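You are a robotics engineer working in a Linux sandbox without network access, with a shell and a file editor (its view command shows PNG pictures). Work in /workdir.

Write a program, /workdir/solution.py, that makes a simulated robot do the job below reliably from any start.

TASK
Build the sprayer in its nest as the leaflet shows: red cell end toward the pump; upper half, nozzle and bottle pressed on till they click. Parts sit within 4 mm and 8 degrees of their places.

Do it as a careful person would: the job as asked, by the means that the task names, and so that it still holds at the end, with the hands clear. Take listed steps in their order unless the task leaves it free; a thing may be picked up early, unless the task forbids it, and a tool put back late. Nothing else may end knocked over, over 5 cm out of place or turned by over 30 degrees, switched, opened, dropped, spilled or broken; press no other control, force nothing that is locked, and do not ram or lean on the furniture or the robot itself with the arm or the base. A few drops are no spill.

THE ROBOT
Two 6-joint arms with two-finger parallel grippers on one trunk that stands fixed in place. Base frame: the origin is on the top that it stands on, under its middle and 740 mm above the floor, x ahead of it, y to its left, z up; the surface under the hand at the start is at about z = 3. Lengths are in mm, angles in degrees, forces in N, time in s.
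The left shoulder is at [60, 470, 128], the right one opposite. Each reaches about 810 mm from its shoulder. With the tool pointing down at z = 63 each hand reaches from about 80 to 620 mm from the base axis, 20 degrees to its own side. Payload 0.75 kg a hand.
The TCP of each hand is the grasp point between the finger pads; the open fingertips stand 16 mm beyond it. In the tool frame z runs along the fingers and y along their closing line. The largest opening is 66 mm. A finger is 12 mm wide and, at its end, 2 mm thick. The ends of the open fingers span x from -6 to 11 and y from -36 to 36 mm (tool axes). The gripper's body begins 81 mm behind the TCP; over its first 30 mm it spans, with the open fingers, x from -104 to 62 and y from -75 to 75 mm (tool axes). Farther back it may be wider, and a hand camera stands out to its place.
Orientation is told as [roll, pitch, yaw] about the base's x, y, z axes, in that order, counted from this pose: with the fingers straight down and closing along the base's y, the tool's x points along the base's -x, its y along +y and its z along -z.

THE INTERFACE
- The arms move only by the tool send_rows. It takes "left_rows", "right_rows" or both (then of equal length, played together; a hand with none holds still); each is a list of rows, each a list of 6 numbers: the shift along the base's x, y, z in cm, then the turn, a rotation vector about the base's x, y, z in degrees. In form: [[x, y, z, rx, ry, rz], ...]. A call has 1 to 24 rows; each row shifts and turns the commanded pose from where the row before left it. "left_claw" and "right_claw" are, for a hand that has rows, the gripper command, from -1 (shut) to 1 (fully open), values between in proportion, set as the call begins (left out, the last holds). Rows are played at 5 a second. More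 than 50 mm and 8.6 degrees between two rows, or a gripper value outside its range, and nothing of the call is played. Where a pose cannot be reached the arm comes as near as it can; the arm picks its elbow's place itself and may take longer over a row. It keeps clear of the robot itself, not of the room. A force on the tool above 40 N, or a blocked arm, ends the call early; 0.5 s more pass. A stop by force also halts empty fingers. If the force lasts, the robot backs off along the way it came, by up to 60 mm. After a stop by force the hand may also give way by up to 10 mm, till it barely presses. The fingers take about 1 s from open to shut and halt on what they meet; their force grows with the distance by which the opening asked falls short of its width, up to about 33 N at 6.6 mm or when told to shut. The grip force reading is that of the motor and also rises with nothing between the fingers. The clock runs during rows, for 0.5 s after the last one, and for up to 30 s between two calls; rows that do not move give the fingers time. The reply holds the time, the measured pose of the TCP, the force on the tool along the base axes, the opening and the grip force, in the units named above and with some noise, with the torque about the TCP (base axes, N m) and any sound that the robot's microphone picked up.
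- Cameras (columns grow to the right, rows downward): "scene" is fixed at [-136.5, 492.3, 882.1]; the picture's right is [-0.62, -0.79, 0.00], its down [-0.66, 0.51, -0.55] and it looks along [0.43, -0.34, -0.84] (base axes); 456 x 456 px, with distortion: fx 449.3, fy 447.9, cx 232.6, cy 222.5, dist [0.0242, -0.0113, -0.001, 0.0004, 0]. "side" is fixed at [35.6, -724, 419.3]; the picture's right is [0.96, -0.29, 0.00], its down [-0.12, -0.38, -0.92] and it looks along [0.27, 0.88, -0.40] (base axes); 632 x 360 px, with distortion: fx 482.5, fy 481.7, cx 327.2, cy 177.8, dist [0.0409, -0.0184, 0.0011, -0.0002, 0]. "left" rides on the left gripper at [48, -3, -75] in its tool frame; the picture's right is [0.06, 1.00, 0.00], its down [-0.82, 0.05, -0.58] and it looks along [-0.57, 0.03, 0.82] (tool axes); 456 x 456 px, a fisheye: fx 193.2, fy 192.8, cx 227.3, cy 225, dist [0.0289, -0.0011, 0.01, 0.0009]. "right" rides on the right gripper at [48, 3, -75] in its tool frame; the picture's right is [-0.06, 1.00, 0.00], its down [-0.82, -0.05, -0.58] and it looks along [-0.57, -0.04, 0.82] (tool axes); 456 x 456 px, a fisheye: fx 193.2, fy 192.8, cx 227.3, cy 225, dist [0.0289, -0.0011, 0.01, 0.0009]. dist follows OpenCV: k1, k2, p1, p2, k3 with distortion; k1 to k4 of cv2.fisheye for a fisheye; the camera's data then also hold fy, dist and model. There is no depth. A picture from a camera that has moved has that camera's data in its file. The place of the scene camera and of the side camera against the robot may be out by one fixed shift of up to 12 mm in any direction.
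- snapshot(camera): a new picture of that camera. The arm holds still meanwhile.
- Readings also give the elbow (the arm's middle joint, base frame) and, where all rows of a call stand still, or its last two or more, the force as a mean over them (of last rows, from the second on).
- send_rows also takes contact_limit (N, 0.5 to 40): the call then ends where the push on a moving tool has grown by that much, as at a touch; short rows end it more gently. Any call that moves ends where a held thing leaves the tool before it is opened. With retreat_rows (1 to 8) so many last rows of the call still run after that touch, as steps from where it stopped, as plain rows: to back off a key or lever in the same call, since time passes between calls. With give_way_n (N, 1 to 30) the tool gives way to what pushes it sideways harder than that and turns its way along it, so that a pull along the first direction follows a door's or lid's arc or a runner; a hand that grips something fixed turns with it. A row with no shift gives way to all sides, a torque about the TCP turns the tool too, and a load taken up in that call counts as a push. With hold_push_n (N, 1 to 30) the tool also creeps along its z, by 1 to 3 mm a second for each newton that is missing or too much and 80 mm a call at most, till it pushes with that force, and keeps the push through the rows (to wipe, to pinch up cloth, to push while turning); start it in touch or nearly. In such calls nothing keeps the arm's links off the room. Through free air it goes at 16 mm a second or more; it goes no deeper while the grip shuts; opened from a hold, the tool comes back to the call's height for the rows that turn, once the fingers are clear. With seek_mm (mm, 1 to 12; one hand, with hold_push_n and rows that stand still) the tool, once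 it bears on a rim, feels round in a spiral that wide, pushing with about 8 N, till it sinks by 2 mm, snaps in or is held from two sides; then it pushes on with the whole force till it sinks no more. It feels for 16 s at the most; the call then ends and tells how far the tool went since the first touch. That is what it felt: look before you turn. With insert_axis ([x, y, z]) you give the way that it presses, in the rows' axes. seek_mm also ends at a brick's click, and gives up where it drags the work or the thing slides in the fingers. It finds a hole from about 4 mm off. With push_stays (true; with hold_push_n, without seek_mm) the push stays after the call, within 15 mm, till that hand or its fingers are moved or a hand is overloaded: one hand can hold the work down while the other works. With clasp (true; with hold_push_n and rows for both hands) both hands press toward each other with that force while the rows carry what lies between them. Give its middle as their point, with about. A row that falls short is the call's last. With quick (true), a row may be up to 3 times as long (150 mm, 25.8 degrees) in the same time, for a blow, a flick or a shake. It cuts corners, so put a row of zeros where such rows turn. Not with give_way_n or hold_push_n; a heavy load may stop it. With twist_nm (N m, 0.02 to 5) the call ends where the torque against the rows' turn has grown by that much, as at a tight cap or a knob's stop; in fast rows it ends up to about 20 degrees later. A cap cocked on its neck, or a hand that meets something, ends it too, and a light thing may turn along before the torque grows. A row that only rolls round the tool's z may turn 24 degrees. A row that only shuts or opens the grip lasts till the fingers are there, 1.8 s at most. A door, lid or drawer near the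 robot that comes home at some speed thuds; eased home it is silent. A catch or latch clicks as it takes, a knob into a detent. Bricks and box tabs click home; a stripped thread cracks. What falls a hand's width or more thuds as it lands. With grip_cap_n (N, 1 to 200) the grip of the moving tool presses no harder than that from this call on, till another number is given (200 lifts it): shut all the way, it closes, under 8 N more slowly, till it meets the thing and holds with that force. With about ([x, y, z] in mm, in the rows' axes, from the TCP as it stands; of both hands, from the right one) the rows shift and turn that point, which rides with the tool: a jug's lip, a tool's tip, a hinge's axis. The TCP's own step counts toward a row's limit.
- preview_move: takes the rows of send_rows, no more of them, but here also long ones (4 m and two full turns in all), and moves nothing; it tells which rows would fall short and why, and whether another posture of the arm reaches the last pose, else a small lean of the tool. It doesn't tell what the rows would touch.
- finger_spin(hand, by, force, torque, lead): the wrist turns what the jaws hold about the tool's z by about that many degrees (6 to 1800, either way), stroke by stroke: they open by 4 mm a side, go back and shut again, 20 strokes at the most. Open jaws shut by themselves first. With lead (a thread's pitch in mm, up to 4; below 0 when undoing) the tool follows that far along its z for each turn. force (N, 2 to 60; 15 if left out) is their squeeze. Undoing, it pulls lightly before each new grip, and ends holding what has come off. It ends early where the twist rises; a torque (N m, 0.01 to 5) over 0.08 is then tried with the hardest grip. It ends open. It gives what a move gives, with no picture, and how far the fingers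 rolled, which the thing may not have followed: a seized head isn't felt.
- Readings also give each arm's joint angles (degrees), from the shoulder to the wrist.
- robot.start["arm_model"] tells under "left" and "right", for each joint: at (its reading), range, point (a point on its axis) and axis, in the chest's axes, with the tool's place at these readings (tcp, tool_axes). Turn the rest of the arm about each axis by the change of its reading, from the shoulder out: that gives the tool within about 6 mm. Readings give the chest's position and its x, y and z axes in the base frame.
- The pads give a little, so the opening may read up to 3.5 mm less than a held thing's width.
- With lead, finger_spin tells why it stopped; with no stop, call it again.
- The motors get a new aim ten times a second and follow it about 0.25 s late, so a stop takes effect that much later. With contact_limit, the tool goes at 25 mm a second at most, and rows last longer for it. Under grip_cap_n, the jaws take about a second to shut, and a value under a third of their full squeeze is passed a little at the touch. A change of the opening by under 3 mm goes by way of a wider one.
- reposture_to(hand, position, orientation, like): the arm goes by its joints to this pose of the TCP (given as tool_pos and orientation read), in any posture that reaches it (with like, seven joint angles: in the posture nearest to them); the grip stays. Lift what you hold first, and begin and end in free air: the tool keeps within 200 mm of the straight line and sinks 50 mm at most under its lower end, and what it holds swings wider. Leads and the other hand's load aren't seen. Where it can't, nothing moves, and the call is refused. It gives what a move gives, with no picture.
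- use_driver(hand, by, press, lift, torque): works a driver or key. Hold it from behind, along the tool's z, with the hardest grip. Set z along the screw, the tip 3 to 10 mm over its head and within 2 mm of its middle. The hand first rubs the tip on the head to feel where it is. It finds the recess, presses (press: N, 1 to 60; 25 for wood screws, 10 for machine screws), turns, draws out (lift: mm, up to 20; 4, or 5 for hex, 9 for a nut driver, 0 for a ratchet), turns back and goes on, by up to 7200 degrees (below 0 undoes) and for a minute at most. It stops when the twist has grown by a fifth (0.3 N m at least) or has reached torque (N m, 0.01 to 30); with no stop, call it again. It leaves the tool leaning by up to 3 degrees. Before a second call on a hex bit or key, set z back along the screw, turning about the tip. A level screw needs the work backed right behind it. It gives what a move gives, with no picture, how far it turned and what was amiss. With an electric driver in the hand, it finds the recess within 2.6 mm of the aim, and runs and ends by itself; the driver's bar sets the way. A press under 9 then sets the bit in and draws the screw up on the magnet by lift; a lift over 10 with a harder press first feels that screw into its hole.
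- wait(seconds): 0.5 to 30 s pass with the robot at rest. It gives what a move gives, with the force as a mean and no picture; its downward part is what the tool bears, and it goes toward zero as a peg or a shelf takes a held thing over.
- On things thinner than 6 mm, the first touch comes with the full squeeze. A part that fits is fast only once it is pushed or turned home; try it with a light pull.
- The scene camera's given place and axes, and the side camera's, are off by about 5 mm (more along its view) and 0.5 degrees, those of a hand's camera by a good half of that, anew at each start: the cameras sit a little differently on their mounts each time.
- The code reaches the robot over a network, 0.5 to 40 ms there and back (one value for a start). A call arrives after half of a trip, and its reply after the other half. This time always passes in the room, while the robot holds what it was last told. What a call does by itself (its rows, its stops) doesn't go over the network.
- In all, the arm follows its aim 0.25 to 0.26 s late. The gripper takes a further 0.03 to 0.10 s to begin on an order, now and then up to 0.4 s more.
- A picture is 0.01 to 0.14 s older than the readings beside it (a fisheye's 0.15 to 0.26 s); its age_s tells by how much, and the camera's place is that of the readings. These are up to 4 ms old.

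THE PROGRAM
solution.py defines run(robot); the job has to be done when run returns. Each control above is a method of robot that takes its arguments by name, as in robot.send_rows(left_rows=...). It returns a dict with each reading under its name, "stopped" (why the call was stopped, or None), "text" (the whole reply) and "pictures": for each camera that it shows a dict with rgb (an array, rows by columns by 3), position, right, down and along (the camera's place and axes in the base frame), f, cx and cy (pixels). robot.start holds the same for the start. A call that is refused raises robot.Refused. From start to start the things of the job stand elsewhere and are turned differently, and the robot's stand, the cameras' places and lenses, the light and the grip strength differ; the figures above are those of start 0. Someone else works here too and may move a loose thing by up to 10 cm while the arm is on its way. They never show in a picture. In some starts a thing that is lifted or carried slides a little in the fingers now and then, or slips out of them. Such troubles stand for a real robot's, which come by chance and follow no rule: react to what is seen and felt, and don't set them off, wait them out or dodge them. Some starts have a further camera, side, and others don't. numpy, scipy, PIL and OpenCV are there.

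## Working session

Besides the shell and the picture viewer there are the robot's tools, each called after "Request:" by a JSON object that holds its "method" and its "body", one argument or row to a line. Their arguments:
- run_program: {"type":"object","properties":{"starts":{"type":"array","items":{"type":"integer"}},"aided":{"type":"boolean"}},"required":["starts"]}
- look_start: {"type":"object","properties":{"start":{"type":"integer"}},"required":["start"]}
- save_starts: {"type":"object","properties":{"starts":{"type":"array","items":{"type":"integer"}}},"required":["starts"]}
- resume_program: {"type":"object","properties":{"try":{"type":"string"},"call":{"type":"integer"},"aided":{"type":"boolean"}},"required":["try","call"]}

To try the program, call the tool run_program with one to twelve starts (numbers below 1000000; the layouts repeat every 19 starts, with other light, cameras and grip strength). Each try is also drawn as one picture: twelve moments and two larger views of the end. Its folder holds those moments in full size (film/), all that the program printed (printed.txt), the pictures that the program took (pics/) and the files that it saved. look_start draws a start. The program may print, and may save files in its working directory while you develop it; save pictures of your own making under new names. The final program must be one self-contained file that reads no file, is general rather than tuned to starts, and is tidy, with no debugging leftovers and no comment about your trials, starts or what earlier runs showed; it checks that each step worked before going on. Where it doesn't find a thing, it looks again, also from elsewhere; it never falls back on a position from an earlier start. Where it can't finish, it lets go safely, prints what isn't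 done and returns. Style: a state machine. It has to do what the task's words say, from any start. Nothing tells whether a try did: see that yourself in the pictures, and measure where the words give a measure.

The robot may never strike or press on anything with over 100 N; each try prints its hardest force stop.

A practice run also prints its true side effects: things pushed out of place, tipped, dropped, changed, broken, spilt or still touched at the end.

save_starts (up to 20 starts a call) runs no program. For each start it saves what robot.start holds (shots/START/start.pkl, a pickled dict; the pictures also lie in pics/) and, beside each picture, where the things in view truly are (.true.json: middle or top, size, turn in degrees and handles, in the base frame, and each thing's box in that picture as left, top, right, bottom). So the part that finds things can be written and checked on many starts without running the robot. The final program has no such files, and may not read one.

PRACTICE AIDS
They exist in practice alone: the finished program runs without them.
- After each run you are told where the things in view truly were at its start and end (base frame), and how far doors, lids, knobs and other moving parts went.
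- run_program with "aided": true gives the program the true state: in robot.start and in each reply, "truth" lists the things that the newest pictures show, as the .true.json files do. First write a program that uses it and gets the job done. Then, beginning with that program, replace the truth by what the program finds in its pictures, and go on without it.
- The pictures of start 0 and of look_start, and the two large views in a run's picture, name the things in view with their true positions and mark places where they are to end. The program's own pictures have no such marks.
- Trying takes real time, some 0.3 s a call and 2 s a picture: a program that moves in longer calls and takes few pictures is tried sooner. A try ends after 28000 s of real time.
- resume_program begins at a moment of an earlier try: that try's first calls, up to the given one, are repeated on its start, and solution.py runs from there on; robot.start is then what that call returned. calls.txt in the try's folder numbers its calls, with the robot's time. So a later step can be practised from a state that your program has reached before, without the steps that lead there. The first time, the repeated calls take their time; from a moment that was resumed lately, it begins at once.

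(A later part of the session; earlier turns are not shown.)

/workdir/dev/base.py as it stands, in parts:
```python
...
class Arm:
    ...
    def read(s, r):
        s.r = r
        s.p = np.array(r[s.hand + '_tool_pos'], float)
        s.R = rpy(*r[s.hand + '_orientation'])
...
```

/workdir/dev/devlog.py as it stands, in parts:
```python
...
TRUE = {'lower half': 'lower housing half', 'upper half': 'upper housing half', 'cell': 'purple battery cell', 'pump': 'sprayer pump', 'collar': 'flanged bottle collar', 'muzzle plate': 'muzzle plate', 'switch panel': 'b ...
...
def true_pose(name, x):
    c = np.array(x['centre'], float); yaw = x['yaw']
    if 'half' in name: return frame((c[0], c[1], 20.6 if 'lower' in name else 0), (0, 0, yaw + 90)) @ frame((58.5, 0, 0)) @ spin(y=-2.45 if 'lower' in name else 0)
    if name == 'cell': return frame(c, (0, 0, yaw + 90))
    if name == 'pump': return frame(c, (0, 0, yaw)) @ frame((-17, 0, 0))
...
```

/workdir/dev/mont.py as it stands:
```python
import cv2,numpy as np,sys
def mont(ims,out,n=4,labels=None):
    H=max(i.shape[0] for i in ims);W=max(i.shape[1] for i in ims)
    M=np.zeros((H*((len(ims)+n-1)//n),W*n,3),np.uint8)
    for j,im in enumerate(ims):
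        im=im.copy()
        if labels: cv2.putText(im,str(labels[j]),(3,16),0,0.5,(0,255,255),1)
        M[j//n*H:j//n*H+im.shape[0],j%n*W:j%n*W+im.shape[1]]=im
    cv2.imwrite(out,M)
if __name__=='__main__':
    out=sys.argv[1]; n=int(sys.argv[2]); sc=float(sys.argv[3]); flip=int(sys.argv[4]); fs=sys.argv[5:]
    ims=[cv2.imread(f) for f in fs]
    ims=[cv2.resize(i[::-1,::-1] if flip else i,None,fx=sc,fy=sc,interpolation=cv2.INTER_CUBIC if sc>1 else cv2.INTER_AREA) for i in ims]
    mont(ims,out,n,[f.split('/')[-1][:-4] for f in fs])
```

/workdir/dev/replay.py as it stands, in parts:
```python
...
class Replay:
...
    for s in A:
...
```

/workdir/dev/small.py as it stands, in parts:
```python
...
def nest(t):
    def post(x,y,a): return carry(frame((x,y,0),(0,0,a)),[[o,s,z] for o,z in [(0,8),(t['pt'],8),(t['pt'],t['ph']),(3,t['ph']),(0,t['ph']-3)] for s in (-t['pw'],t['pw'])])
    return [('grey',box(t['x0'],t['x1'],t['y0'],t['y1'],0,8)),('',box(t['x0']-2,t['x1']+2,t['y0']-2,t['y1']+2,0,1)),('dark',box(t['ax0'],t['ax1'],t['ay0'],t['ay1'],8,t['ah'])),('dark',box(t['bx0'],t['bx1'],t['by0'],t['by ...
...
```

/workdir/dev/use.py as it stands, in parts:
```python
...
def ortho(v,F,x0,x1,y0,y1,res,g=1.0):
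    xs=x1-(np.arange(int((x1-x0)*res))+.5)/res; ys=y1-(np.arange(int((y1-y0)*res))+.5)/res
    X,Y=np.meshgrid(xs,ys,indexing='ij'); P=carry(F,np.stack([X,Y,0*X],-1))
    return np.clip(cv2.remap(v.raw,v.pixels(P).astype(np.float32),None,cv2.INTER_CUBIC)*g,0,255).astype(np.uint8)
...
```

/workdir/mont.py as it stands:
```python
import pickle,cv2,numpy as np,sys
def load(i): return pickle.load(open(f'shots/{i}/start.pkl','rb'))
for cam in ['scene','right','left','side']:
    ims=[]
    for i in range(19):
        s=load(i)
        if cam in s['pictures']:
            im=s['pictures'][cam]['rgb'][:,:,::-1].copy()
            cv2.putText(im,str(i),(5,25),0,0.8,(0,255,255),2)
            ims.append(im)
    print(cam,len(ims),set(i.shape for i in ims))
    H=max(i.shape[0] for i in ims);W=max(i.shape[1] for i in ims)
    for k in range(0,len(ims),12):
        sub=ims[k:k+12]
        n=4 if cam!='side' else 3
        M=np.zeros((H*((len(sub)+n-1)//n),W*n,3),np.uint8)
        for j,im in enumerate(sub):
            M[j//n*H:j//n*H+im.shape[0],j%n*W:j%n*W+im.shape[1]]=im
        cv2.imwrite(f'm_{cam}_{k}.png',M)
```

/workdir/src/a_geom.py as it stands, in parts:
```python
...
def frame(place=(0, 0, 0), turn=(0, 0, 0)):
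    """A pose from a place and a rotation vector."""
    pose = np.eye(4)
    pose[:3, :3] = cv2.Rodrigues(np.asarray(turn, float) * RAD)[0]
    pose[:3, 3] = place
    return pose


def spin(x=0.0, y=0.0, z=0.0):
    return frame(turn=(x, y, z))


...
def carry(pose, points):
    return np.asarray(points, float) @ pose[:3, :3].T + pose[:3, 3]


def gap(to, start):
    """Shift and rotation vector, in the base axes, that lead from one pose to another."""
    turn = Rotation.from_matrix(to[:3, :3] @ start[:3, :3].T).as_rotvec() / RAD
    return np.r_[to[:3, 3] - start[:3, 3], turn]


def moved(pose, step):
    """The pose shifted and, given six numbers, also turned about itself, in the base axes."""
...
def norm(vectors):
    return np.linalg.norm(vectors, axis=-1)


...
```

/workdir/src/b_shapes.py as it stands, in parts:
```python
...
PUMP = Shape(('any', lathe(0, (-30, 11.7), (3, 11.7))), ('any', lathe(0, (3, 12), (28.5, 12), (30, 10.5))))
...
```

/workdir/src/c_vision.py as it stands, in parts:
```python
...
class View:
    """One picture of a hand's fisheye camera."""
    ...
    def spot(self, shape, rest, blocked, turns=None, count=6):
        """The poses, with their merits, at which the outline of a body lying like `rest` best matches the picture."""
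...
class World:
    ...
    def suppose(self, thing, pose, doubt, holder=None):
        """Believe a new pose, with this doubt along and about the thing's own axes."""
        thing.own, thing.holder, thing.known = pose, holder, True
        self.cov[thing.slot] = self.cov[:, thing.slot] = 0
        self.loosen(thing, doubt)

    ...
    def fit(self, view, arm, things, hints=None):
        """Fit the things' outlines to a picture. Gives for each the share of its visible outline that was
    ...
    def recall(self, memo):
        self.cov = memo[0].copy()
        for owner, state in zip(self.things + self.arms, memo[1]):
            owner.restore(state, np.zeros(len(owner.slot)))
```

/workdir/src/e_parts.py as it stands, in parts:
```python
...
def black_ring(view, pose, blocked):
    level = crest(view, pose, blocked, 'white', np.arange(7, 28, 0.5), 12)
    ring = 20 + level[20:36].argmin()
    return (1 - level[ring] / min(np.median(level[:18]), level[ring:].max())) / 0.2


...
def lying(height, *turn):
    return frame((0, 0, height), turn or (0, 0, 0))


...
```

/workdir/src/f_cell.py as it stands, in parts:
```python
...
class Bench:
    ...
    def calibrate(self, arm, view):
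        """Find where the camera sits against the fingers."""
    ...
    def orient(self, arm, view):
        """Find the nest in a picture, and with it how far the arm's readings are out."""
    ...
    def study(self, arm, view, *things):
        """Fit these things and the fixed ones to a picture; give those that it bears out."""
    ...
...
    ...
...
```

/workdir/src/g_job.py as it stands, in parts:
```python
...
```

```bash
            self.world.suppose(self.nest, frame(pose[:3, 3]), (40, 40, 0, 0, 0, 1))
        found, visible = self.world.fit(view, arm, [self.nest], hints)[self.nest]
        dbg('   orient', arm.side, round(merit, 2), round(found, 2), round(visible, 2), self.nest.own[:2, 3])  #DEV
        if found > 0.7 and visible > 0.15:
            return True
        self.world.recall(memo)
        self.nest.known = known
        return False

    def study(self, arm, view, *things):
        """Fit these things and the fixed ones to a picture; give those that it bears out."""
        anchors = [self.nest] + [self.lower] * (self.lower in self.seated)
        fitted = [thing for thing in dict.fromkeys(anchors + list(things)) if thing.known]
        memo = self.world.memo()
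        scores = self.world.fit(view, arm, fitted)
        for thing in [thing for thing in fitted if thing in things and scores[thing][0] < 0.75]:
            narrow = self.world.memo()
            self.world.recall(memo)
            self.world.loosen(thing, (5, 5, 4, 6, 6, 7))
            wide = self.world.memo()
            again = self.world.fit(view, arm, fitted)
            if again[thing][0] > max(scores[thing][0] + 0.12, 0.6):
                dbg('   widened', thing.name, scores[thing])  #DEV
                memo, scores = wide, again
            else:
                self.world.recall(narrow)
        dbg('   look', len(self.robot.log) - 1, arm.side[0], ' '.join('%s %.2f/%.2f' % (t.name, *scores[t]) for t in fitted if scores[t][1]))  #DEV
        self.robot.note(view)  #DEV
        seen = [thing for thing in fitted if scores[thing][0] > 0.45]
        if any(scores[thing][1] and thing not in seen for thing in fitted):
            self.world.recall(memo)
            self.world.fit(view, arm, seen)
        return [thing for thing in seen if thing not in things or not self.mark(view, thing) < 1]

    def mark(self, view, thing):
        """How clearly a part shows what tells it from others and end from end; nan where that is hidden."""
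        if thing.part.mark is None or thing.holder or thing in self.seated:
            return np.nan
        return thing.part.mark(view, thing.pose, self.blocker(view, [arm.fingers for arm in self.arms]))

    def look(self, arm, *things):
        return self.study(arm, arm.snap(), *things)

    def blocker(self, view, things):
        """A test for which points in space are hidden by these things or by the leaflet, or lie off the table."""
        def blocked(points):
            x, y, _ = carry(inv(self.nest.own), points).T
            hidden = ((x > 175) & (y < 160) & (y > -410) | (x > self.WALL + 25)) & self.nest.known
            for thing in things:
                back = inv(thing.pose)
                hidden |= (thing.shape.pierced(carry(back, view.pose[:3, 3]), carry(back, points), 1.5) < 1).any(1)
            return hidden
        return blocked

    def others(self, thing):
        return [other for other in self.things.values() if other.known and other is not thing and not other.holder]

    def relief(self, points, bodies):
        """The height of the highest of some (shape, pose) bodies, or of the table, under each point."""
        points = points * [1, 1, 0]
        eye, height = points.mean(0) + [0, 0, 1e4], np.zeros(len(points))
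        for shape, pose in bodies:
            back = inv(pose)
            height = np.maximum(height, 1e4 * (1 - shape.pierced(carry(back, eye), carry(back, points)).min(1)))
        return height

    def recognise(self, arm, view, thing, anywhere=False):
        """Try the likely poses of a part in a picture. If none holds, gives the best place for a closer look."""
        part, eye = thing.part, view.pose[:3, 3]
        blocked = self.blocker(view, [arm.fingers] + [other for other in self.others(thing) if not anywhere])
        guesses = [guess for rest in part.rests for guess in view.spot(part.shape, raised(rest, 3), blocked)]
        lead, last = None, thing.own
        for merit, pose in sorted(guesses, key=lambda guess: -guess[0])[:6]:
            if merit < 0.42:
                break
            lift = np.median(self.relief(carry(pose, part.shape.points), [(self.nest.shape, self.nest.own)])) - 3
            pose = moved(pose, (eye - pose[:3, 3]) * lift / (eye[2] - pose[2, 3]))
            doubt = (8, 8, 1.5, 1, 1, 4) if thing in (self.lower, self.upper) else (4, 4, 4, 5, 5, 6)
            for flip in (0, 180) if part.axis is not None else (0,):
                memo = self.world.memo()
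                self.world.suppose(thing, moved(pose, (0, 0, 0, 0, 0, flip)), doubt)
                found, visible = self.world.fit(view, arm, [thing])[thing]
                mark = self.mark(view, thing) if part.mark else 2
                dbg('   guess', len(self.robot.log) - 1, thing.name, '%.2f' % merit, thing.own[:3, 3].round(), round(heading(thing.own)), '%.2f/%.2f mark %.1f' % (found, visible, mark))  #DEV
                if found > 0.65 and visible > 0.6 and mark > 1 and norm(thing.own[:3, 3] - eye) < 1.35 * eye[2]:
                    return None
                if lead is None and found > 0.6 and not mark < 0.4:
                    lead = carry(thing.own, part.shape.points.mean(0))
                self.world.recall(memo)
        thing.known, thing.own = False, last
        return lead

    def search(self, thing):
        """Look for a part where it was last seen, then all over the table, then once more from other angles."""
        last = carry(thing.own, thing.shape.points.mean(0))
        places = sorted((carry(self.nest.own, (x, y, 0)) for x, y in self.OUTLOOKS), key=lambda place: norm(place - last))
        for distance, turn in ((210, 0), (170, 50)):
            queue, followed = [last] + places, []
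            while queue:
                place = queue.pop(0)
                arm, view = self.peer(place, distance, turn)
                if arm is None:
                    continue
                self.study(arm, view)
                for other in [other for other in self.things.values() if not other.known and other is not thing]:
                    if other not in self.seated:
                        self.recognise(arm, view, other)
                lead = self.recognise(arm, view, thing, anywhere=turn > 0 or place is last)
                if thing.known:
                    return True
                if lead is not None and len(followed) < 6 and all(norm(lead - old) > 30 for old in followed):
                    followed.append(lead)
                    queue.insert(0, lead)
        return False

    # ---- travelling

    def intrusion(self, points):
        """How deep points lie in the room of the leaflet behind the nest, of the wall, or of the robot's stand."""
        x, y, z = carry(inv(self.nest.own), points).T
        depth = np.min([x - 160 - 0.5 * z, 160 - y, y + 410, 290 - z], 0)
        depth = np.maximum(depth, 3 * (points[:, 0] - self.nest.own[0, 3] - self.WALL)) * self.nest.known
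        depth = np.maximum(depth, 62 - norm(points[:, :2]))
        for arm in self.arms:
            depth = np.maximum(depth, np.minimum(95 - norm(points[:, :2] - arm.pivots[0, :2]), 190 - z))
        return max(depth.max(), 0)

    def cramped(self, tool, load=None):
        """How far the hand, and what it carries, would reach into room that is better left alone."""
        hand = carry(tool, HAND)
        points = hand if load is None else np.vstack([hand, carry(tool @ load.own, load.shape.points[::7])])
        return max(self.intrusion(points), 3 * (48 - hand[:, 2].min()))

    def above(self, arm, tool, height):
        """The posture over a pose at a height, drawn in toward the shoulder as far as the reach demands."""
        tool = raised(tool, max(height - tool[2, 3], 0))
        inward = np.r_[unit(arm.pivots[0, :2] - tool[:2, 3]), 0]
        for draw in range(0, 120, 8):
            q = arm.posture(moved(tool, inward * draw))
            if q is not None:
                return q
        return arm.posture(tool) if height <= tool[2, 3] else None

    def travel(self, arm, tool, **options):
        """Go to a pose, or as nearly over it as the reach allows, by way of a safe height."""
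        goal = self.above(arm, tool, 0)
        if goal is None:
            raise Trouble('a pose is out of the %s arm\'s reach' % arm.side)
        way, stops = gap(tool, arm.pose()), [arm.q, goal]
        if norm(way[:2]) > 25 or np.abs(goal - arm.q).max() > 15:
            self.make_way(arm)
            ends = [self.above(arm, end, self.CRUISE) for end in (arm.pose(), tool)]
            first, last = [stop if end is None else end for stop, end in zip(stops, ends)]
            stops = [arm.q, first, *self.detour(arm, first, last), last, goal]
        path = [q for a, b in zip(stops, stops[1:]) if b is goal or np.abs(a - b).max() > 0.3 for q in arm.line(a, b)]
        if not arm.follow(path, still=2, **options):
            raise Trouble('the %s arm was stopped on its way' % arm.side)

    def detour(self, arm, first, last):
        """Postures to pass through, if the straight way is cramped."""
        def worst(*stops):
            return max(self.cramped(arm.chain(q)[0], arm.held) for a, b in zip(stops, stops[1:]) for q in arm.line(a, b, 60))

        def shifted(q, step):
            tool = moved(arm.chain(q)[0], step)
            return arm.solve(tool, q) if arm.posture(tool) is not None else None
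        best, enough = (worst(first, last), []), max(worst(first, first), worst(last, last)) + 3
        middle = arm.line(first, last)
        for step in ((0, 0, 90), (-70, 0, 40), (0, 70, 70), (-70, 70, 50), (70, 0, 70), (0, -70, 70), (-130, 0, 50)):
            for stops in ([middle[len(middle) // 2]], [first, last], [first], [last]):
                if best[0] <= enough:
                    return best[1]
                stops = [shifted(q, np.array(step)) for q in stops]
                if all(q is not None for q in stops):
                    best = min(best, (worst(first, *stops, last), stops), key=lambda option: option[0])
        if best[0] > enough: dbg('   CRAMPED WAY', best[0], enough)  #DEV
        return best[1]

    def send_home(self, arm):
        first = self.above(arm, arm.pose(), 130)
        first, last = arm.q if first is None else first, arm.posture(frame((250, 0.8 * arm.pivots[0, 1], 170)) @ DOWN)
        stops = [arm.q, first, *self.detour(arm, first, last), last]
        arm.follow([q for a, b in zip(stops, stops[1:]) for q in arm.line(a, b)])

    def make_way(self, arm):
        """Send the other arm to its own side."""
        other = self.arms[arm is self.arms[0]]
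        if abs(other.pose()[1, 3]) < 0.6 * abs(other.pivots[0, 1]) or other.pose()[2, 3] < 130:
            self.send_home(other)

    def peer(self, point, distance, turn=0.0):
        """The arm that can look at a point on the table from most nearly straight above, and its picture."""
        options = []
        for arm in self.arms:
            out = point[:2] - arm.pivots[0, :2]
            bearing = frame((*point[:2], 10), (0, 0, math.atan2(out[1], out[0]) / RAD + turn))
            for slant in (0, 10, -10, 20, 30, 40, 50):
                tool = bearing @ spin(y=-max(slant - 8, 0)) @ DOWN
                tool[:3, 3] = carry(bearing @ spin(y=-slant), (0, 0, distance)) - tool[:3, :3] @ arm.mount[:3, 3]
                if tool[2, 3] > 70 and self.cramped(tool) < 5 and arm.posture(tool, 3) is not None:
                    options.append((abs(slant) + norm(out) / 30, len(options), arm, tool))
        if not options:
            return None, None
        _, _, arm, tool = min(options)
        self.travel(arm, tool, opening=66)
        return arm, arm.snap()

    # ---- gripping

    def stubbed(self, thing, pose, grip, hold):
        """How deep the open fingers would go into the table or into what lies beside a part."""
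        half = grip.width / 2
        fingers = [[x, side * y, z] for side in (-1, 1) for z, xs, thick in ((15.4, (-2, 3, 8), 2.6), (0, (-8, 1, 11), 9.3))
                   for x in xs for y in (half + 1.5, half + grip.room, half + grip.room + thick)]
        fingers = carry(pose @ hold, fingers)
        bodies = [(other.shape, other.pose) for other in self.others(thing) + [self.nest] if other not in self.seated]
        return max((self.relief(fingers, bodies) + 1 - fingers[:, 2]).max(), 0)

    def plan(self, thing, start, target):
        """The least awkward arm, grip and tool pose (in the thing's frame) that take a thing from a pose to another."""
        options = [(cost + (self.cramped(start @ hold) + self.cramped(target @ hold)) / 5, grip, hold)
                   for grip in thing.part.grips for hold, cost in grip.tools()]
        best = 15, None
        for cost, grip, hold in sorted(options, key=lambda option: option[0]):
            if cost < best[0]:
                cost += min(self.stubbed(thing, start, grip, hold), 8)
            for arm in self.arms if cost < best[0] else ():
                postures = [arm.posture(pose @ hold, 3) for pose in (start, target)]
                if all(q is not None for q in postures):
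                    total = cost + sum(max(50 - q[2], 0) / 20 + abs(q[5]) / 1000 for q in postures)
                    best = min(best, (total, (arm, grip, hold)), key=lambda option: option[0])
        if best[1]: dbg('   plan', thing.name, round(best[0], 1), best[1][0].side, best[1][1].point, best[1][1].room, 'lean', round(math.acos(min(1, -(start @ best[1][2])[2, 2])) / RAD))  #DEV
        return best[1]

    def pinch(self, thing, arm, grip, hold):
        """Close the fingers on a thing, looking at it on the way down."""
        def over(back):
            return thing.pose @ hold @ frame((0, 0, thing.bite - back))

        def sight():
            if thing not in self.look(arm, thing):
                thing.known = False
                raise Trouble('the %s is not where it was' % thing.name)
        top = thing.shape.points[:, 2].max() - grip.point[2] + grip.bite
        self.travel(arm, over(top + 30), opening=grip.width + 2 * grip.room)
        self.world.loosen(thing, (2, 2, 0.3, 0.3, 0.3, 2))
        sight()
        arm.go(over(top + 4), 15, still=2)
        sight()
        arm.settle(over(top + 4), 1.2)
        arm.go(over(0), 6, still=1, learn=0.3)
        arm.settle(over(0), 0.9, (0.7, 0.7, 1, 0.3, 0.3, 0.3), 5)
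        arm.play([], 9, opening=0)
        own = inv(arm.pose()) @ thing.pose
        dbg('   gripped', thing.name, arm.opening, gap(own, inv(hold)).round(1))  #DEV
        if not grip.width - 4 < arm.opening < grip.width + 1.8:
            thing.bite = np.clip(thing.bite + (1 if arm.opening < grip.width else -1), -1.5, 1.5)
            arm.play([], 6, opening=grip.width + 2 * grip.room)
            raise Trouble('the fingers did not close on the %s' % thing.name)
        own[1, 3] -= carry(own, grip.point)[1]
        self.world.suppose(thing, own, (1.5, 1.5, 1.5, 2, 2, 2), arm)
        arm.held, arm.grip = thing, grip

    def lift(self, arm):
        arm.go(raised(arm.pose(), 10), 4, learn=0)
        if not arm.follow(arm.line(arm.q, self.above(arm, arm.pose(), 70), 15), still=2):
            raise Trouble('the %s arm was stopped while lifting' % arm.side)

    def watch(self, arm):
        """See how the held part lies in the fingers, and where the housing is."""
        self.world.loosen(arm.held, np.full(6, 0.5))
        self.world.loosen(self.lower, (1, 1, 0.1, 0.1, 0.1, 0.5))
        if arm.opening < arm.grip.width - 4.2 or arm.held not in self.look(arm, arm.held):
            raise Trouble('the %s does not lie in the fingers as it should' % arm.held.name)

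    def let_go(self, arm, room=4.0):
        """Open the fingers a little and draw the hand back."""
        thing, pose = arm.held, arm.held.pose
        arm.held = None
        self.world.suppose(thing, pose, (1.5, 1.5, 2, 2, 2, 2))
        arm.play([], 7, opening=arm.opening + 1 + 2 * room)
        arm.go(arm.pose() @ frame((0, 0, -12)), 5, learn=0)
        arm.go(arm.pose() @ frame((0, 0, -25)), 15, still=4, opening=66)
E
cat > src/g_job.py <<'E'


# ---------------------------------------------------------------- the job

class Job(Bench):
    """The state machine. Each state is a method that gives the next one, or raises Trouble."""

    PATIENCE = 10

    def __init__(self, robot):
        super().__init__(robot)
        self.thing, self.arm, self.parking = self.nest, None, None
        self.setbacks, self.inspected, self.done = {}, False, False

    def run(self, state=None):
        state = state or self.take_bearings
        while state:
            dbg('STATE', state.__name__, self.thing.name, 'call', len(self.robot.log) - 1)  #DEV
            checkpoint(self, state.__name__)  #DEV
            try:
                state = state()
            except (Trouble, self.robot.Refused) as trouble:
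                print('Setback:', trouble)
                dbg('SETBACK', trouble)  #DEV
                self.setbacks[self.thing] = self.setbacks.get(self.thing, 0) + 1
                state = None if state == self.withdraw else self.recover
                if state and self.setbacks[self.thing] > self.PATIENCE:
                    state = self.withdraw

    # ---- where things belong

    def target(self, thing):
        housing = self.lower.pose if self.lower in self.seated and thing is not self.lower else self.nest.pose @ HOUSING_IN_NEST
        return housing @ thing.part.seat

    def offset(self, thing):
        """How far a part is from its place, along and about its own axes."""
        return gap(inv(self.target(thing)) @ thing.pose, np.eye(4)) * thing.freedom

    def sits(self, thing, slack=0.0):
        """Whether a part lies in its place and is down in its seat."""
        off = self.offset(thing)
        dbg('   offset', thing.name, off.round(1), self.robot.rel(thing.name))  #DEV
        aside, proud, askew = {self.lower: (4.5, 1.5, 2), self.upper: (2, 3.2, 1.5)}.get(thing, (2.5, 0.9, 5))
        if thing.part.drop:
            aside, proud = 3, 2
        return norm(off[:2]) < aside + slack and off[2] < proud + slack and norm(off[3:]) < askew + slack

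    def patch(self, thing, pose, margin):
        """Points that cover the ground under a thing and a margin round it."""
        low, high = thing.shape.points.min(0) - margin, thing.shape.points.max(0) + margin
        spread = [np.linspace(low[k], high[k], int((high[k] - low[k]) / 6) + 2) for k in range(3)]
        grid = np.stack(np.meshgrid(*spread), -1).reshape(-1, 3)
        return np.unique((carry(pose, grid) * [1, 1, 0] / 6).round(), axis=0) * 6

    def in_the_way(self, thing):
        return self.relief(self.patch(thing, thing.pose, 20), [(LOWER, self.target(self.lower))]).max() > 0

    def free_places(self, thing):
        """Poses in which a part can be put down on level ground, clear of everything else; the nearest first."""
        bodies = [(other.shape, other.pose) for other in self.others(thing) + [self.nest]] + [(LOWER, self.target(self.lower))]
        spots = [carry(self.nest.own, (x, y, 0)) for x in range(-200, 261, 25) for y in range(-150, 451, 25)]
        spots.sort(key=lambda spot: norm(spot - self.nest.own[:3, 3]) + 0.5 * norm(spot - thing.pose[:3, 3]))
        aim = heading(self.target(thing))
        for spot in spots:
            if np.ptp(self.relief(spot + box(-18, 18, -18, 18, 0, 0), bodies)) < 0.5:
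                for yaw in (aim, aim + 90, aim - 90, heading(thing.pose)):
                    pose = frame(spot, (0, 0, yaw)) @ thing.part.rests[0]
                    points = self.patch(thing, pose, 22)
                    ground = self.relief(points, bodies)
                    if np.ptp(ground) < 0.5 and ground[0] < 10 and not self.intrusion(points):
                        yield raised(pose, ground[0])

    # ---- states

    def take_bearings(self):
        """Calibrate both hand cameras on their fingers and on the nest."""
        views = {arm: View(self.robot.start['pictures'][arm.side]) for arm in self.arms}
        for arm in self.arms:
            while not self.calibrate(arm, views[arm]):
                arm.go(moved(arm.pose(), (-40, 0, 0)), still=3, opening=66)
                views[arm] = arm.snap()
        for arm in reversed(self.arms):
            inward = -np.sign(arm.pivots[0, 1])
            for y in (-130, 0, -250, 100):
                if self.orient(arm, views[arm]):
                    break
                self.travel(arm, frame((self.nest.own[0, 3] + 20 if self.nest.known else 240, inward * y, 200)) @ DOWN)
                views[arm] = arm.snap()
        if not self.nest.known:
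            print('The nest was not found.')
            return self.withdraw
        for thing in self.things.values():
            thing.own = self.nest.own @ frame((0, 280 * (thing in (self.lower, self.upper)), 0))
            if thing.part.stock is not None:
                self.world.suppose(thing, self.nest.own @ thing.part.stock, (1, 1, 0.3, 0.5, 0.5, 1))
        return self.choose

    def choose(self):
        """Take the leaflet's next part; but first clear the nest, and look the inside over before it is closed."""
        latched = [thing for thing in self.seated if thing is self.upper or thing.part.entry is not None]
        if self.world.clicks < len(latched):
            return self.press
        todo = [thing for thing in self.things.values() if thing not in self.seated]
        if not todo:
            return self.review
        self.thing, self.parking = todo[0], None
        if self.thing is self.upper and not self.inspected:
            return self.inspect
        if self.thing is self.lower:
            for thing in (self.things['cell'], self.things['pump']):
                if not thing.known or self.in_the_way(thing):
                    self.thing = thing
                    return self.move_aside if thing.known else self.find
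        return self.fetch if self.thing.known else self.find

    def find(self):
        if self.search(self.thing):
            return self.choose
        print('The %s was not found.' % self.thing.name)
        return self.withdraw

    def fetch(self):
        """Pick the part up for its seat."""
        thing = self.thing
        way = self.plan(thing, thing.pose, self.target(thing))
        if way is None:
            return self.move_aside
        self.arm = way[0]
        self.pinch(thing, *way)
        self.lift(self.arm)
        self.watch(self.arm)
        return self.lay if thing.part.entry is None else self.push

    def move_aside(self):
        """Pick the part up for a free place from which it can go on to its seat."""
        thing = self.thing
        for _, pose in zip(range(60), self.free_places(thing)):
            way = self.plan(thing, pose, self.target(thing)) and self.plan(thing, thing.pose, pose)
            if way:
                self.arm, self.parking = way[0], pose
                self.pinch(thing, *way)
                self.lift(self.arm)
                self.watch(self.arm)
                return self.park
        print('The %s lies where no hand can take it.' % thing.name)
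        return self.withdraw

    def park(self):
        """Put the held part down at its free place."""
        arm, thing = self.arm, self.thing

        def tool(height):
            return raised(self.parking, height) @ inv(thing.own)
        self.travel(arm, tool(25))
        self.watch(arm)
        arm.go(tool(6), 10, still=2)
        arm.settle(tool(6), 1.5)
        arm.touch_down(12, 3)
        arm.ease()
        self.let_go(arm)
        return self.choose

    def lay(self):
        """Lower the held part into its seat; where it does not go down, lift it, look and try again."""
        arm, thing, part = self.arm, self.thing, self.thing.part

        def tool(height):
            return raised(self.target(thing), height) @ inv(thing.own)
        self.travel(arm, tool(part.free + 22))
        self.watch(arm)
        for _ in range(6):
            arm.go(tool(part.free), 10, still=2)
            self.watch(arm)
            if part.drop:
                arm.settle(tool(part.free), 0.8)
                arm.go(tool(part.drop), 4, still=1, learn=0.3)
                self.let_go(arm, 2.5)
                self.world.suppose(thing, self.target(thing), (2, 2, 2, 2, 2, 3))
                return self.check
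            if part.free > 10:
                arm.settle(tool(part.free), 1.2)
                arm.go(moved(tool(0), arm.sweep(7)), 5, still=1, learn=0.3)
            arm.settle(moved(tool(0), arm.sweep(6)), 0.45, (1, 1, 0.25, *[0.2 + 1.3 * (part.free > 10)] * 3))
            arm.touch_down(11, 5)
            self.watch(arm)
            if self.sits(thing):
                arm.ease()
                self.let_go(arm)
                return self.check
        raise Trouble('the %s does not go down into its seat' % thing.name)

    def check(self):
        """See that the part that was let go lies in its seat."""
        thing = self.thing
        self.world.loosen(self.lower, (1, 1, 0.1, 0.1, 0.1, 0.5))
        if thing not in self.look(self.arm, thing):
            thing.known = False
            raise Trouble('the %s is not in its seat' % thing.name)
        if not self.sits(thing, 0.4):
            raise Trouble('the %s lies badly in its seat' % thing.name)
        self.seated.append(thing)
        if thing is self.upper:
            self.upper.known, self.lower.shape = False, CLOSED
        return self.choose

    def inspect(self):
        """See that all inner parts still lie in their seats."""
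        inner = self.seated[1:]
        arm, view = self.peer(carry(self.lower.pose, (-35, 10, 0)), 190)
        for thing in inner:
            self.world.loosen(thing, np.full(6, 0.7))
        seen = self.study(arm, view, *inner)
        for thing in inner:
            if thing not in seen or not self.sits(thing, 2):
                dbg('   INSPECT FAIL', thing.name)  #DEV
        self.inspected = True
        return self.choose

    def press(self):
        """Press the upper half down with shut fingertips till it clicks."""
        self.thing, before = self.upper, self.world.clicks
        for point in PRESS_POINTS:
            spot = self.lower.pose @ frame(point)
            holds = [spin(z=yaw) @ DOWN @ frame((-3, 0, -15.4)) for yaw in (0, 45, -45, 90, -90)]
            ways = [(arm, hold) for hold in holds for arm in sorted(self.arms, key=lambda arm: arm is not self.arm)
                    if arm.posture(spot @ hold, 5) is not None and not self.cramped(spot @ hold)]
            if not ways:
                continue
            self.arm, hold = ways[0]
            self.travel(self.arm, raised(spot @ hold, 25), opening=0)
            self.arm.play([], 4)
            self.world.loosen(self.lower, (1, 1, 0.1, 0.1, 0.1, 0.5))
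            self.look(self.arm)
            tool = self.lower.pose @ frame(point) @ hold
            self.arm.go(moved(tool, self.arm.sweep(6)), 8, still=2)
            self.arm.settle(moved(tool, self.arm.sweep(6)), 1.5)
            self.arm.touch_down(14, 16, lambda: self.world.clicks > before)
            self.arm.go(raised(tool, 25), 8, learn=0)
            if self.world.clicks > before:
                return self.choose
        raise Trouble('the upper half does not click')

    def push(self):
        """Push the held nozzle or bottle on till it clicks."""
        arm, thing, part = self.arm, self.thing, self.thing.part

        def tool(back, height=0.0):
            return raised(self.target(thing) @ frame(-part.entry * back), height) @ inv(thing.own)

        def depth():
            return -self.offset(thing)[:3] @ part.entry
        self.travel(arm, tool(part.free, 30))
        self.watch(arm)
        arm.go(tool(part.free, 8), 10, still=2)
        self.watch(arm)
        arm.settle(tool(part.free, 8), 1)
        for _ in range(4):
            arm.go(tool(part.free), 4, still=2, learn=0.3)
            self.watch(arm)
            arm.settle(tool(part.free), 0.6, (1, 1, 1, 0.4, 0.4, 0.4))
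            self.sits(thing)  #DEV
            before = lowest = self.world.clicks
            for back in np.linspace(part.free, 3, int(part.free / 4) + 1)[1:]:
                arm.go(tool(back), 5, still=2, learn=0.3)
                dbg('   push', self.offset(thing).round(1), arm.force.round(1))  #DEV
            way, idle = self.target(thing)[:3, :3] @ part.entry, arm.force
            for _ in range(11):
                lowest = min(lowest, self.world.clicks)
                if self.world.clicks > lowest or (idle - arm.force) @ way > 12 or depth() < -8:
                    break
                arm.lean(2 * way, still=3)
                dbg('   push', self.offset(thing).round(1), arm.force.round(1))  #DEV
            if self.world.clicks > lowest:
                return self.release
        raise Trouble('the %s does not click' % thing.name)

    def release(self):
        """Let go of the nozzle or bottle, with the sprayer drawn back to the middle of the nest."""
        arm, thing = self.arm, self.thing
        arm.ease()
        self.watch(arm)
        way = self.target(thing)[:3, :3] @ thing.part.entry
        overshoot = gap(self.lower.pose, self.nest.pose @ HOUSING_IN_NEST)[:3] @ way
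        dbg('   overshoot', overshoot)  #DEV
        if overshoot > 1.5:
            arm.go(moved(arm.pose(), -way * overshoot), 2, still=2, learn=0)
        self.let_go(arm)
        self.seated.append(thing)
        self.world.loosen(self.lower, (2, 2, 0.1, 0.1, 0.1, 0.7))
        self.look(arm, thing)
        self.sits(thing)  #DEV
        return self.choose

    def review(self):
        """Look the finished sprayer over."""
        outer = [self.things['nozzle'], self.things['bottle']]
        arm, view = self.peer(carry(self.lower.pose, (-40, -30, 0)), 200)
        for thing in outer + [self.lower]:
            self.world.loosen(thing, (1.5, 1.5, 0.1, 0.1, 0.1, 0.5))
        seen = self.study(arm, view, *outer)
        self.done = all([thing in seen and self.sits(thing, 1) for thing in outer + [self.lower]])
        return self.withdraw

    def recover(self):
        """Get the hands free of whatever went wrong, and go on from what is left."""
        for arm in self.arms:
            arm.play([], 3)
            if arm.held and arm.opening < arm.grip.width - 4.2:
                self.world.suppose(arm.held, arm.held.pose, np.ones(6))
                arm.held.known, arm.held = False, None
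            if arm.pose()[2, 3] < 70:
                arm.follow(arm.line(arm.q, self.above(arm, arm.pose(), 75), 8), still=2, learn=0)
        if self.arm and self.arm.held:
            if self.parking is not None:
                return self.park
            return self.lay if self.thing.part.entry is None else self.push
        return self.choose

    def withdraw(self):
        """Put down what is held, take both hands away and say what is not done."""
        todo = [name for name, thing in self.things.items() if thing not in self.seated]
        print('The sprayer is built.' if self.done else 'Not done: ' + (', '.join(todo) or 'not all parts hold or sit well'))
        for arm in self.arms:
            if arm.held:
                pose = next(self.free_places(arm.held))
                self.travel(arm, raised(pose, 20) @ inv(arm.held.own))
                arm.touch_down(30, 3)
                self.let_go(arm)
        for arm in self.arms:
            self.send_home(arm)
        return None
E
python - <<'E'
s=open('/workdir/src/e_parts.py').read()
s=s.replace('''def crest(view, pose, tint, stations, radius):''','''def crest(view, pose, blocked, tint, stations, radius):''')
s=s.replace("return np.median(view.sample(tint, carry(pose, points)), 0)","return np.median(view.sample(tint, carry(pose, points), blocked), 0)")
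s=s.replace("(view, pose):","(view, pose, blocked):").replace("crest(view, pose, '","crest(view, pose, blocked, '").replace("roughness(view, pose, height)","roughness(view, pose, blocked, height)").replace("roughness(view, pose, -8)","roughness(view, pose, blocked, -8)").replace("roughness(view, pose, 17)","roughness(view, pose, blocked, 17)").replace("carry(pose, lines))","carry(pose, lines), blocked)")
s=s.replace("return 0.04 / max(roughness(view, pose, blocked, 17), 1e-3)","return 0.04 / (roughness(view, pose, blocked, 17) + 1e-3)")
open('/workdir/src/e_parts.py','w').write(s)
s=open('/workdir/src/c_vision.py').read()
a=s.index("    def sample("); b=s.index("    def slopes(")
s=s[:a]+'''    def sample(self, tint, points, blocked):
        """A tint at rows of points in space; nan where the picture does not show them."""
        pixels = self.pixels(points).astype(np.float32)
        shows = self.covers(pixels) & ~blocked(points.reshape(-1, 3)).reshape(points.shape[:2])
        return np.where(shows, cv2.remap(self.tints[tint], pixels, None, cv2.INTER_LINEAR), np.nan)

'''+s[b:]
open('/workdir/src/c_vision.py','w').write(s)
E
cat > dev/devlog.py <<'E'

import pickle, os, time, glob, sys, traceback
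np.set_printoptions(precision=2, suppress=True, linewidth=200)
DBG = [None]
def dbg(*a):
    if DBG[0] is None: print(*a)
    elif DBG[0]: print(*a, file=DBG[0]); DBG[0].flush()
class Log:
    def __init__(s, robot):
        s._r = robot; s.start = robot.start; s.Refused = robot.Refused; s.log = [('start', {}, s._strip(robot.start))]; s.marks = {}; s.cps = {}
    def _strip(s, r):
        r = dict(r); r['pictures'] = {c: dict(p) for c, p in r.get('pictures', {}).items()}; return r
    def __getattr__(s, name):
        def f(**kw):
            r = getattr(s._r, name)(**kw); s.log.append((name, kw, s._strip(r))); return r
        return f
    def note(s, view): s.marks[len(s.log) - 1] = (view.marks, view.pose.copy())
    def truth(s, name=None):
        T = {}
        for l in s.log:
            for t in (l[2] or {}).get('truth', []): T[t['name']] = t
        return T if name is None else T.get(TRUE[name])
    def rel(s, name):
        x = s.truth(name)
        return '' if not x else ('T %s %s %s %s' % (x['centre'], x['yaw'], x['tilt'], x['foot_top_z'])).replace('.0', '')
    def save(s):
        pickle.dump(s.log, open('log.pkl', 'wb')); pickle.dump(s.marks, open('marks.pkl', 'wb')); pickle.dump(s.cps, open('cps.pkl', 'wb'))
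TRUE = {'lower half': 'lower housing half', 'upper half': 'upper housing half', 'cell': 'purple battery cell', 'pump': 'sprayer pump', 'collar': 'flanged bottle collar', 'muzzle plate': 'muzzle plate', 'switch panel': 'black-keyed switch panel', 'nozzle': 'spray nozzle', 'bottle': 'sprayer bottle'}
ARMKEYS = ('q', 'aim', 'sag', 'error', 'mount', 'told_mount', 'opening', 'force')
def _enc(b, v):
    if isinstance(v, Thing): return ('T', v.name)
    if isinstance(v, Arm): return ('A', v.side)
    if isinstance(v, list): return ('L', [_enc(b, x) for x in v])
    if isinstance(v, dict): return ('D', [(_enc(b, k), _enc(b, x)) for k, x in v.items()])
    return ('V', v.copy() if isinstance(v, np.ndarray) else v)
def _dec(b, e):
    k, v = e
    if k == 'T': return next(t for t in b.world.things if t.name == v)
    if k == 'A': return next(a for a in b.arms if a.side == v)
    if k == 'L': return [_dec(b, x) for x in v]
    if k == 'D': return {_dec(b, p): _dec(b, q) for p, q in v}
    return v
def checkpoint(b, tag):
    if not hasattr(b.robot, 'cps'): return
    b.robot.cps[len(b.robot.log) - 1] = dict(tag=tag, cov=b.world.cov.copy(), clicks=b.world.clicks,
        things=[_enc(b, {k: v for k, v in t.__dict__.items() if k not in ('shape', 'part', 'slot')}) for t in b.world.things], closed=b.lower.shape is CLOSED,
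        job=_enc(b, {k: v for k, v in b.__dict__.items() if k not in ('robot', 'world', 'arms', 'things')}),
        arms=[({k: getattr(a, k) for k in ARMKEYS}, a.held and (a.held.name, dict(a.grip.__dict__))) for a in b.arms])
def restore(b, d):
    b.world.cov = d['cov'].copy(); b.world.clicks = d['clicks']; b.__dict__.update(_dec(b, d['job']))
    for t, e in zip(b.world.things, d['things']): t.__dict__.update(_dec(b, e))
    b.lower.shape = CLOSED if d['closed'] else LOWER
    for a, (v, held) in zip(b.arms, d['arms']):
        a.__dict__.update(v); a.fingers.shape = finger_shape(a.opening)
        if held: a.held = b.things[held[0]]; a.grip = Grip((0, 0, 0), 1); a.grip.__dict__.update(held[1])
    return getattr(b, d['tag'])
def true_pose(name, x):
    c = np.array(x['centre'], float); yaw = x['yaw']
    if 'half' in name: return frame((c[0], c[1], 20.6 if 'lower' in name else 0), (0, 0, yaw + 90)) @ frame((58.5, 0, 0)) @ spin(y=-2.45 if 'lower' in name else 0)
    if name == 'cell': return frame(c, (0, 0, yaw + 90))
    if name == 'pump': return frame(c, (0, 0, yaw)) @ frame((-17, 0, 0))
RESUME = None
def run(robot):
    robot = Log(robot); DBG[0] = open('dbg.txt', 'w'); t0 = time.time(); c0 = time.process_time()
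    try:
        state = None
        if RESUME:
            d = glob.glob('/workdir/runs/' + RESUME[0])[0]; now = robot.start; old = pickle.load(open(d + '/log.pkl', 'rb')); robot.start = old[0][2]
            robot.log = old[:RESUME[1] + 1]; job = Job(robot); state = restore(job, pickle.load(open(d + '/cps.pkl', 'rb'))[RESUME[1]])
        else: job = Job(robot)
        job.run(state)
    except Exception:
        dbg(traceback.format_exc()); print(traceback.format_exc()[-300:])
    finally:
        dbg('END calls', len(robot.log), 'real', round(time.time() - t0), 'cpu', round(time.process_time() - c0)); robot.save()
E
cat > mk.sh <<'E'
#!/bin/sh
cd /workdir; cat src/[a-h]_*.py dev/devlog.py > solution.py; [ -n "$1" ] && echo "RESUME = ('$1', $2)" >> solution.py; python -m py_compile solution.py
E
./mk.sh
cat > dev/replay.py <<'E'
exec(open('/workdir/dev/use.py').read()); exec(open('/workdir/dev/devlog.py').read())
class Replay:
    Refused=KeyError
    def __init__(s,L): s.L=L; s.start=L[0][2]; s.log=L[:1]; s.marks={}
    def note(s,v): s.marks[len(s.log)-1]=(v.marks,v.pose.copy())
    def snapshot(s,camera): return s.log[-1][2]
    def rel(s,n): return ''
def advance(b,i):
    """feed log entry i; gives (arm, view) for a snapshot"""
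    R=b.robot; R.log=R.L[:i+1]; name,kw,r=R.L[i]; A={a.side:a for a in b.arms}
    if name=='snapshot': return (A[kw['camera']],A[kw['camera']].snap()) if kw['camera'] in A else None
    for s in A:
        if s+'_rows' in kw: A[s].take(r)
E
cat > dev/det1.py <<'E'
exec(open('/workdir/dev/replay.py').read())
import io
for s in map(int,sys.argv[1].split(',')):
    L=pickle.load(open(f'/workdir/runs/029_start{s}/log.pkl','rb')); R=Replay(L); b=Job(R); DBG[0]=False
    for a in b.arms[::-1]:
        v=View(R.start['pictures'][a.side]); b.calibrate(a,v); b.orient(a,v)
    for t in b.things.values():
        if t.part.stock is not None: b.world.suppose(t,b.nest.own@t.part.stock,(1,1,.3,.5,.5,1))
    T={t['name']:t for t in R.start['truth']}; print('start',s)
    for i in range(1,len(L)):
        x=advance(b,i)
        if not x: continue
        T.update({t['name']:t for t in L[i][2]['truth']}); a,v=x; DBG[0]=io.StringIO(); b.study(a,v); o=' %d %s'%(i,DBG[0].getvalue().split('nest')[-1].strip())
        for n in ('lower half','upper half','cell','pump'):
            t=b.things[n]; was=t.known; memo=b.world.memo(); DBG[0]=io.StringIO(); t.known=False; lead=b.recognise(a,v,t); tp=true_pose(n,T[TRUE[n]]); g=DBG[0].getvalue().strip().split('\n')
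            if t.known:
                e=gap(t.own,tp); o+=' | %s %s %s%s'%(n[:2],' '.join(g[-1].split()[-3:]).replace('mark ',''),e[[0,1,2,5]].round().astype(int),' WRONG' if norm(e[:2])>15 or abs(e[5])>10 else '')
            elif lead is not None: o+=' | %s lead %s'%(n[:2],'ok' if norm((lead-carry(tp,t.shape.points.mean(0)))[:2])<25 else 'false')
            if was: b.world.recall(memo); t.known=True
        print(o.replace('  ',' '))
E
time python dev/det1.py 19,20,24
```

```text
calls.txt
film.png
log.pkl
marks.pkl
printed.txt
solution.py
survey.pkl
start 19
 3 0.80/0.81 | lo 0.94/0.88 1.3 [0 0 1 0] | up lead false | ce lead ok
 5 0.81/0.22 | up 0.91/0.71 5.5 [1 2 1 1] | ce lead ok
 7 look 7 l | up lead ok
 9 0.87/0.66 | ce 1.00/1.00 2.9 [ 3 -1 2 1] | pu lead false
 11 0.88/0.65 | ce 0.95/1.00 2.5 [ 4 -1 0 2] | pu lead false
 14 0.97/0.61 | ce lead ok | pu lead false
 16 1.00/0.55 | up lead false | pu 0.94/1.00 1.7 [ 6 -2 2 0]
 18 0.73/0.11 | pu lead false
 20 0.83/0.34 | pu lead false
 22 1.00/0.26 | pu lead ok
 25 0.89/0.45 | ce 0.95/1.00 3.0 [3 0 1 1] | pu 0.69/1.00 1.1 [ 6 19 14 6] WRONG
 27 0.80/0.75 | lo 0.94/0.94 1.5 [ 3 -1 0 0] | up lead ok | ce lead ok | pu 0.84/0.69 1.8 [-282 395  1 120] WRONG
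 29 look 29 l | up 0.95/0.95 8.2 [2 0 0 0]
start 20
 2 0.68/0.88 | lo 0.92/1.00 1.3 [7 1 1 0] | up lead ok | pu lead false
 4 0.45/0.21 | up 0.86/0.78 9.8 [ 5 1 1 -1]
 6 look 6 l | lo lead false | up lead ok
 8 0.98/0.67 | pu lead ok
 10 0.95/0.78
 13 0.99/0.53 | lo lead ok | pu 0.83/1.00 2.7 [ 3 2 -1 1]
 15 0.99/0.57 | pu lead false
 17 0.77/0.32 | ce 0.94/1.00 2.9 [ 1 -1 5 0] | pu lead false
 19 0.77/0.40 | ce 0.96/1.00 2.5 [ 0 -2 0 1] | pu 0.83/1.00 1.3 [ 1 6 0 -1]
 21 0.86/0.39 | lo lead false | pu 0.88/1.00 2.1 [ 1 -23  4 -3] WRONG
 23 look 23 r | ce 0.95/1.00 3.0 [-1 -3 3 0]
 26 0.87/0.76 | lo 0.97/0.93 1.3 [ 7 -2 1 0] | pu 0.71/1.00 1.9 [ 81 177  8 156] WRONG
 28 look 28 l | up 0.88/0.92 10.0 [ 7 -1 1 -1]
start 24
 3 0.92/0.74 | lo lead ok | up lead false | pu 0.74/1.00 1.1 [ -38 414 -10 -151] WRONG
 5 0.97/0.43 | lo 0.89/0.96 1.3 [ 3 -1 1 0] | up lead ok | pu lead false
 7 0.50/0.06 | lo lead ok | up 0.90/0.81 10.2 [2 1 1 0] | pu 0.83/0.89 1.1 [ 71 319 -10 119] WRONG
 9 0.99/0.79 | pu 0.90/1.00 1.8 [0 2 1 0]
 11 0.89/0.59
 14 0.99/0.49 | pu lead false
 16 0.99/0.60 | up lead false
 18 1.00/0.22 | pu lead false
 20 0.84/0.60 | ce 0.69/1.00 2.4 [ 1 0 1 -1]
 22 0.99/0.47
 24 0.94/0.26 | lo lead false | ce 0.89/1.00 2.5 [ 2 2 4 -1] | pu lead false
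 27 0.82/0.37 | lo 0.89/0.94 1.2 [3 1 1 0] | up lead ok | pu lead false
 29 look 29 l | up 0.97/0.99 9.2 [3 3 1 0]
real	1m0.501s
user	1m25.376s
sys	0m1.352s
```

```bash
cd /workdir; cat > dev/det2.py <<'E'
exec(open('/workdir/dev/replay.py').read())
out=[]
for s in range(19,29):
    L=pickle.load(open(f'/workdir/runs/029_start{s}/log.pkl','rb')); R=Replay(L); b=Job(R); DBG[0]=False
    for a in b.arms[::-1]:
        v=View(R.start['pictures'][a.side]); b.calibrate(a,v); b.orient(a,v)
    T={t['name']:t for t in R.start['truth']}
    for i in range(1,len(L)):
        x=advance(b,i)
        if not x: continue
        T.update({t['name']:t for t in L[i][2]['truth']}); a,v=x; b.study(a,v); t=b.things['pump']; tp=true_pose('pump',T[TRUE['pump']]); eye=v.pose[:3,3]
        for merit,pose in v.spot(PUMP,lying(15),b.blocker(v,[a.fingers])):
            if merit<0.5: continue
            lift = np.median(b.relief(carry(pose, PUMP.points), [(b.nest.shape, b.nest.own)])) - 3
            pose = moved(pose, (eye - pose[:3, 3]) * lift / (eye[2] - pose[2, 3]))
            for flip in (0,180):
                memo=b.world.memo(); b.world.suppose(t,moved(pose,(0,0,0,0,0,flip)),(4,4,4,5,5,6)); f,vis=b.world.fit(v,a,[t])[t]; e=gap(t.own,tp)
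                if f>0.5 and vis>0.6: out.append(dict(s=s,i=i,merit=merit,f=f,own=t.own.copy(),cam=v.pose.copy(),pic=L[i][2]['pictures'][a.side],e=e,true=norm(e[:2])<22 and abs(e[5])<15))
                b.world.recall(memo); t.known=False
pickle.dump(out,open('/tmp/pumpc.pkl','wb')); print(len(out),sum(o['true'] for o in out))
E
time python dev/det2.py; cat > dev/det3.py <<'E'
exec(open('/workdir/dev/use.py').read())
C=pickle.load(open('/tmp/pumpc.pkl','rb')); ims={0:[],1:[]}
for o in C:
    v=View(o['pic']); v.pose=o['cam']; v.raw=o['pic']['rgb']; m=black_ring(v,o['own'],lambda P:np.zeros(len(P),bool))
    if o['true'] or m>1:
        im=ortho(v,o['own']@frame((10,0,6))@spin(z=90),-22,22,-56,56,1.4)[:,:,::-1].copy(); cv2.putText(im,'%.2f %.2f %.1f %d'%(o['merit'],o['f'],m,norm(o['own'][:3,3]-v.pose[:3,3])),(1,9),0,.35,(0,0,255),1); ims[int(o['true'])].append(im)
def sheet(l):
    l=l[:40]
    while len(l)%8: l.append(0*l[0])
    return np.vstack([np.hstack(l[i:i+8]) for i in range(0,len(l),8)])
print(len(ims[0]),len(ims[1])); cv2.imwrite('v.png',np.vstack([sheet(ims[1]),sheet(ims[1])[:10]*0,sheet(ims[0])]))
E
python dev/det3.py
```

```text
597 31
42 31
real	0m50.026s
user	1m1.217s
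sys	0m0.910s
```

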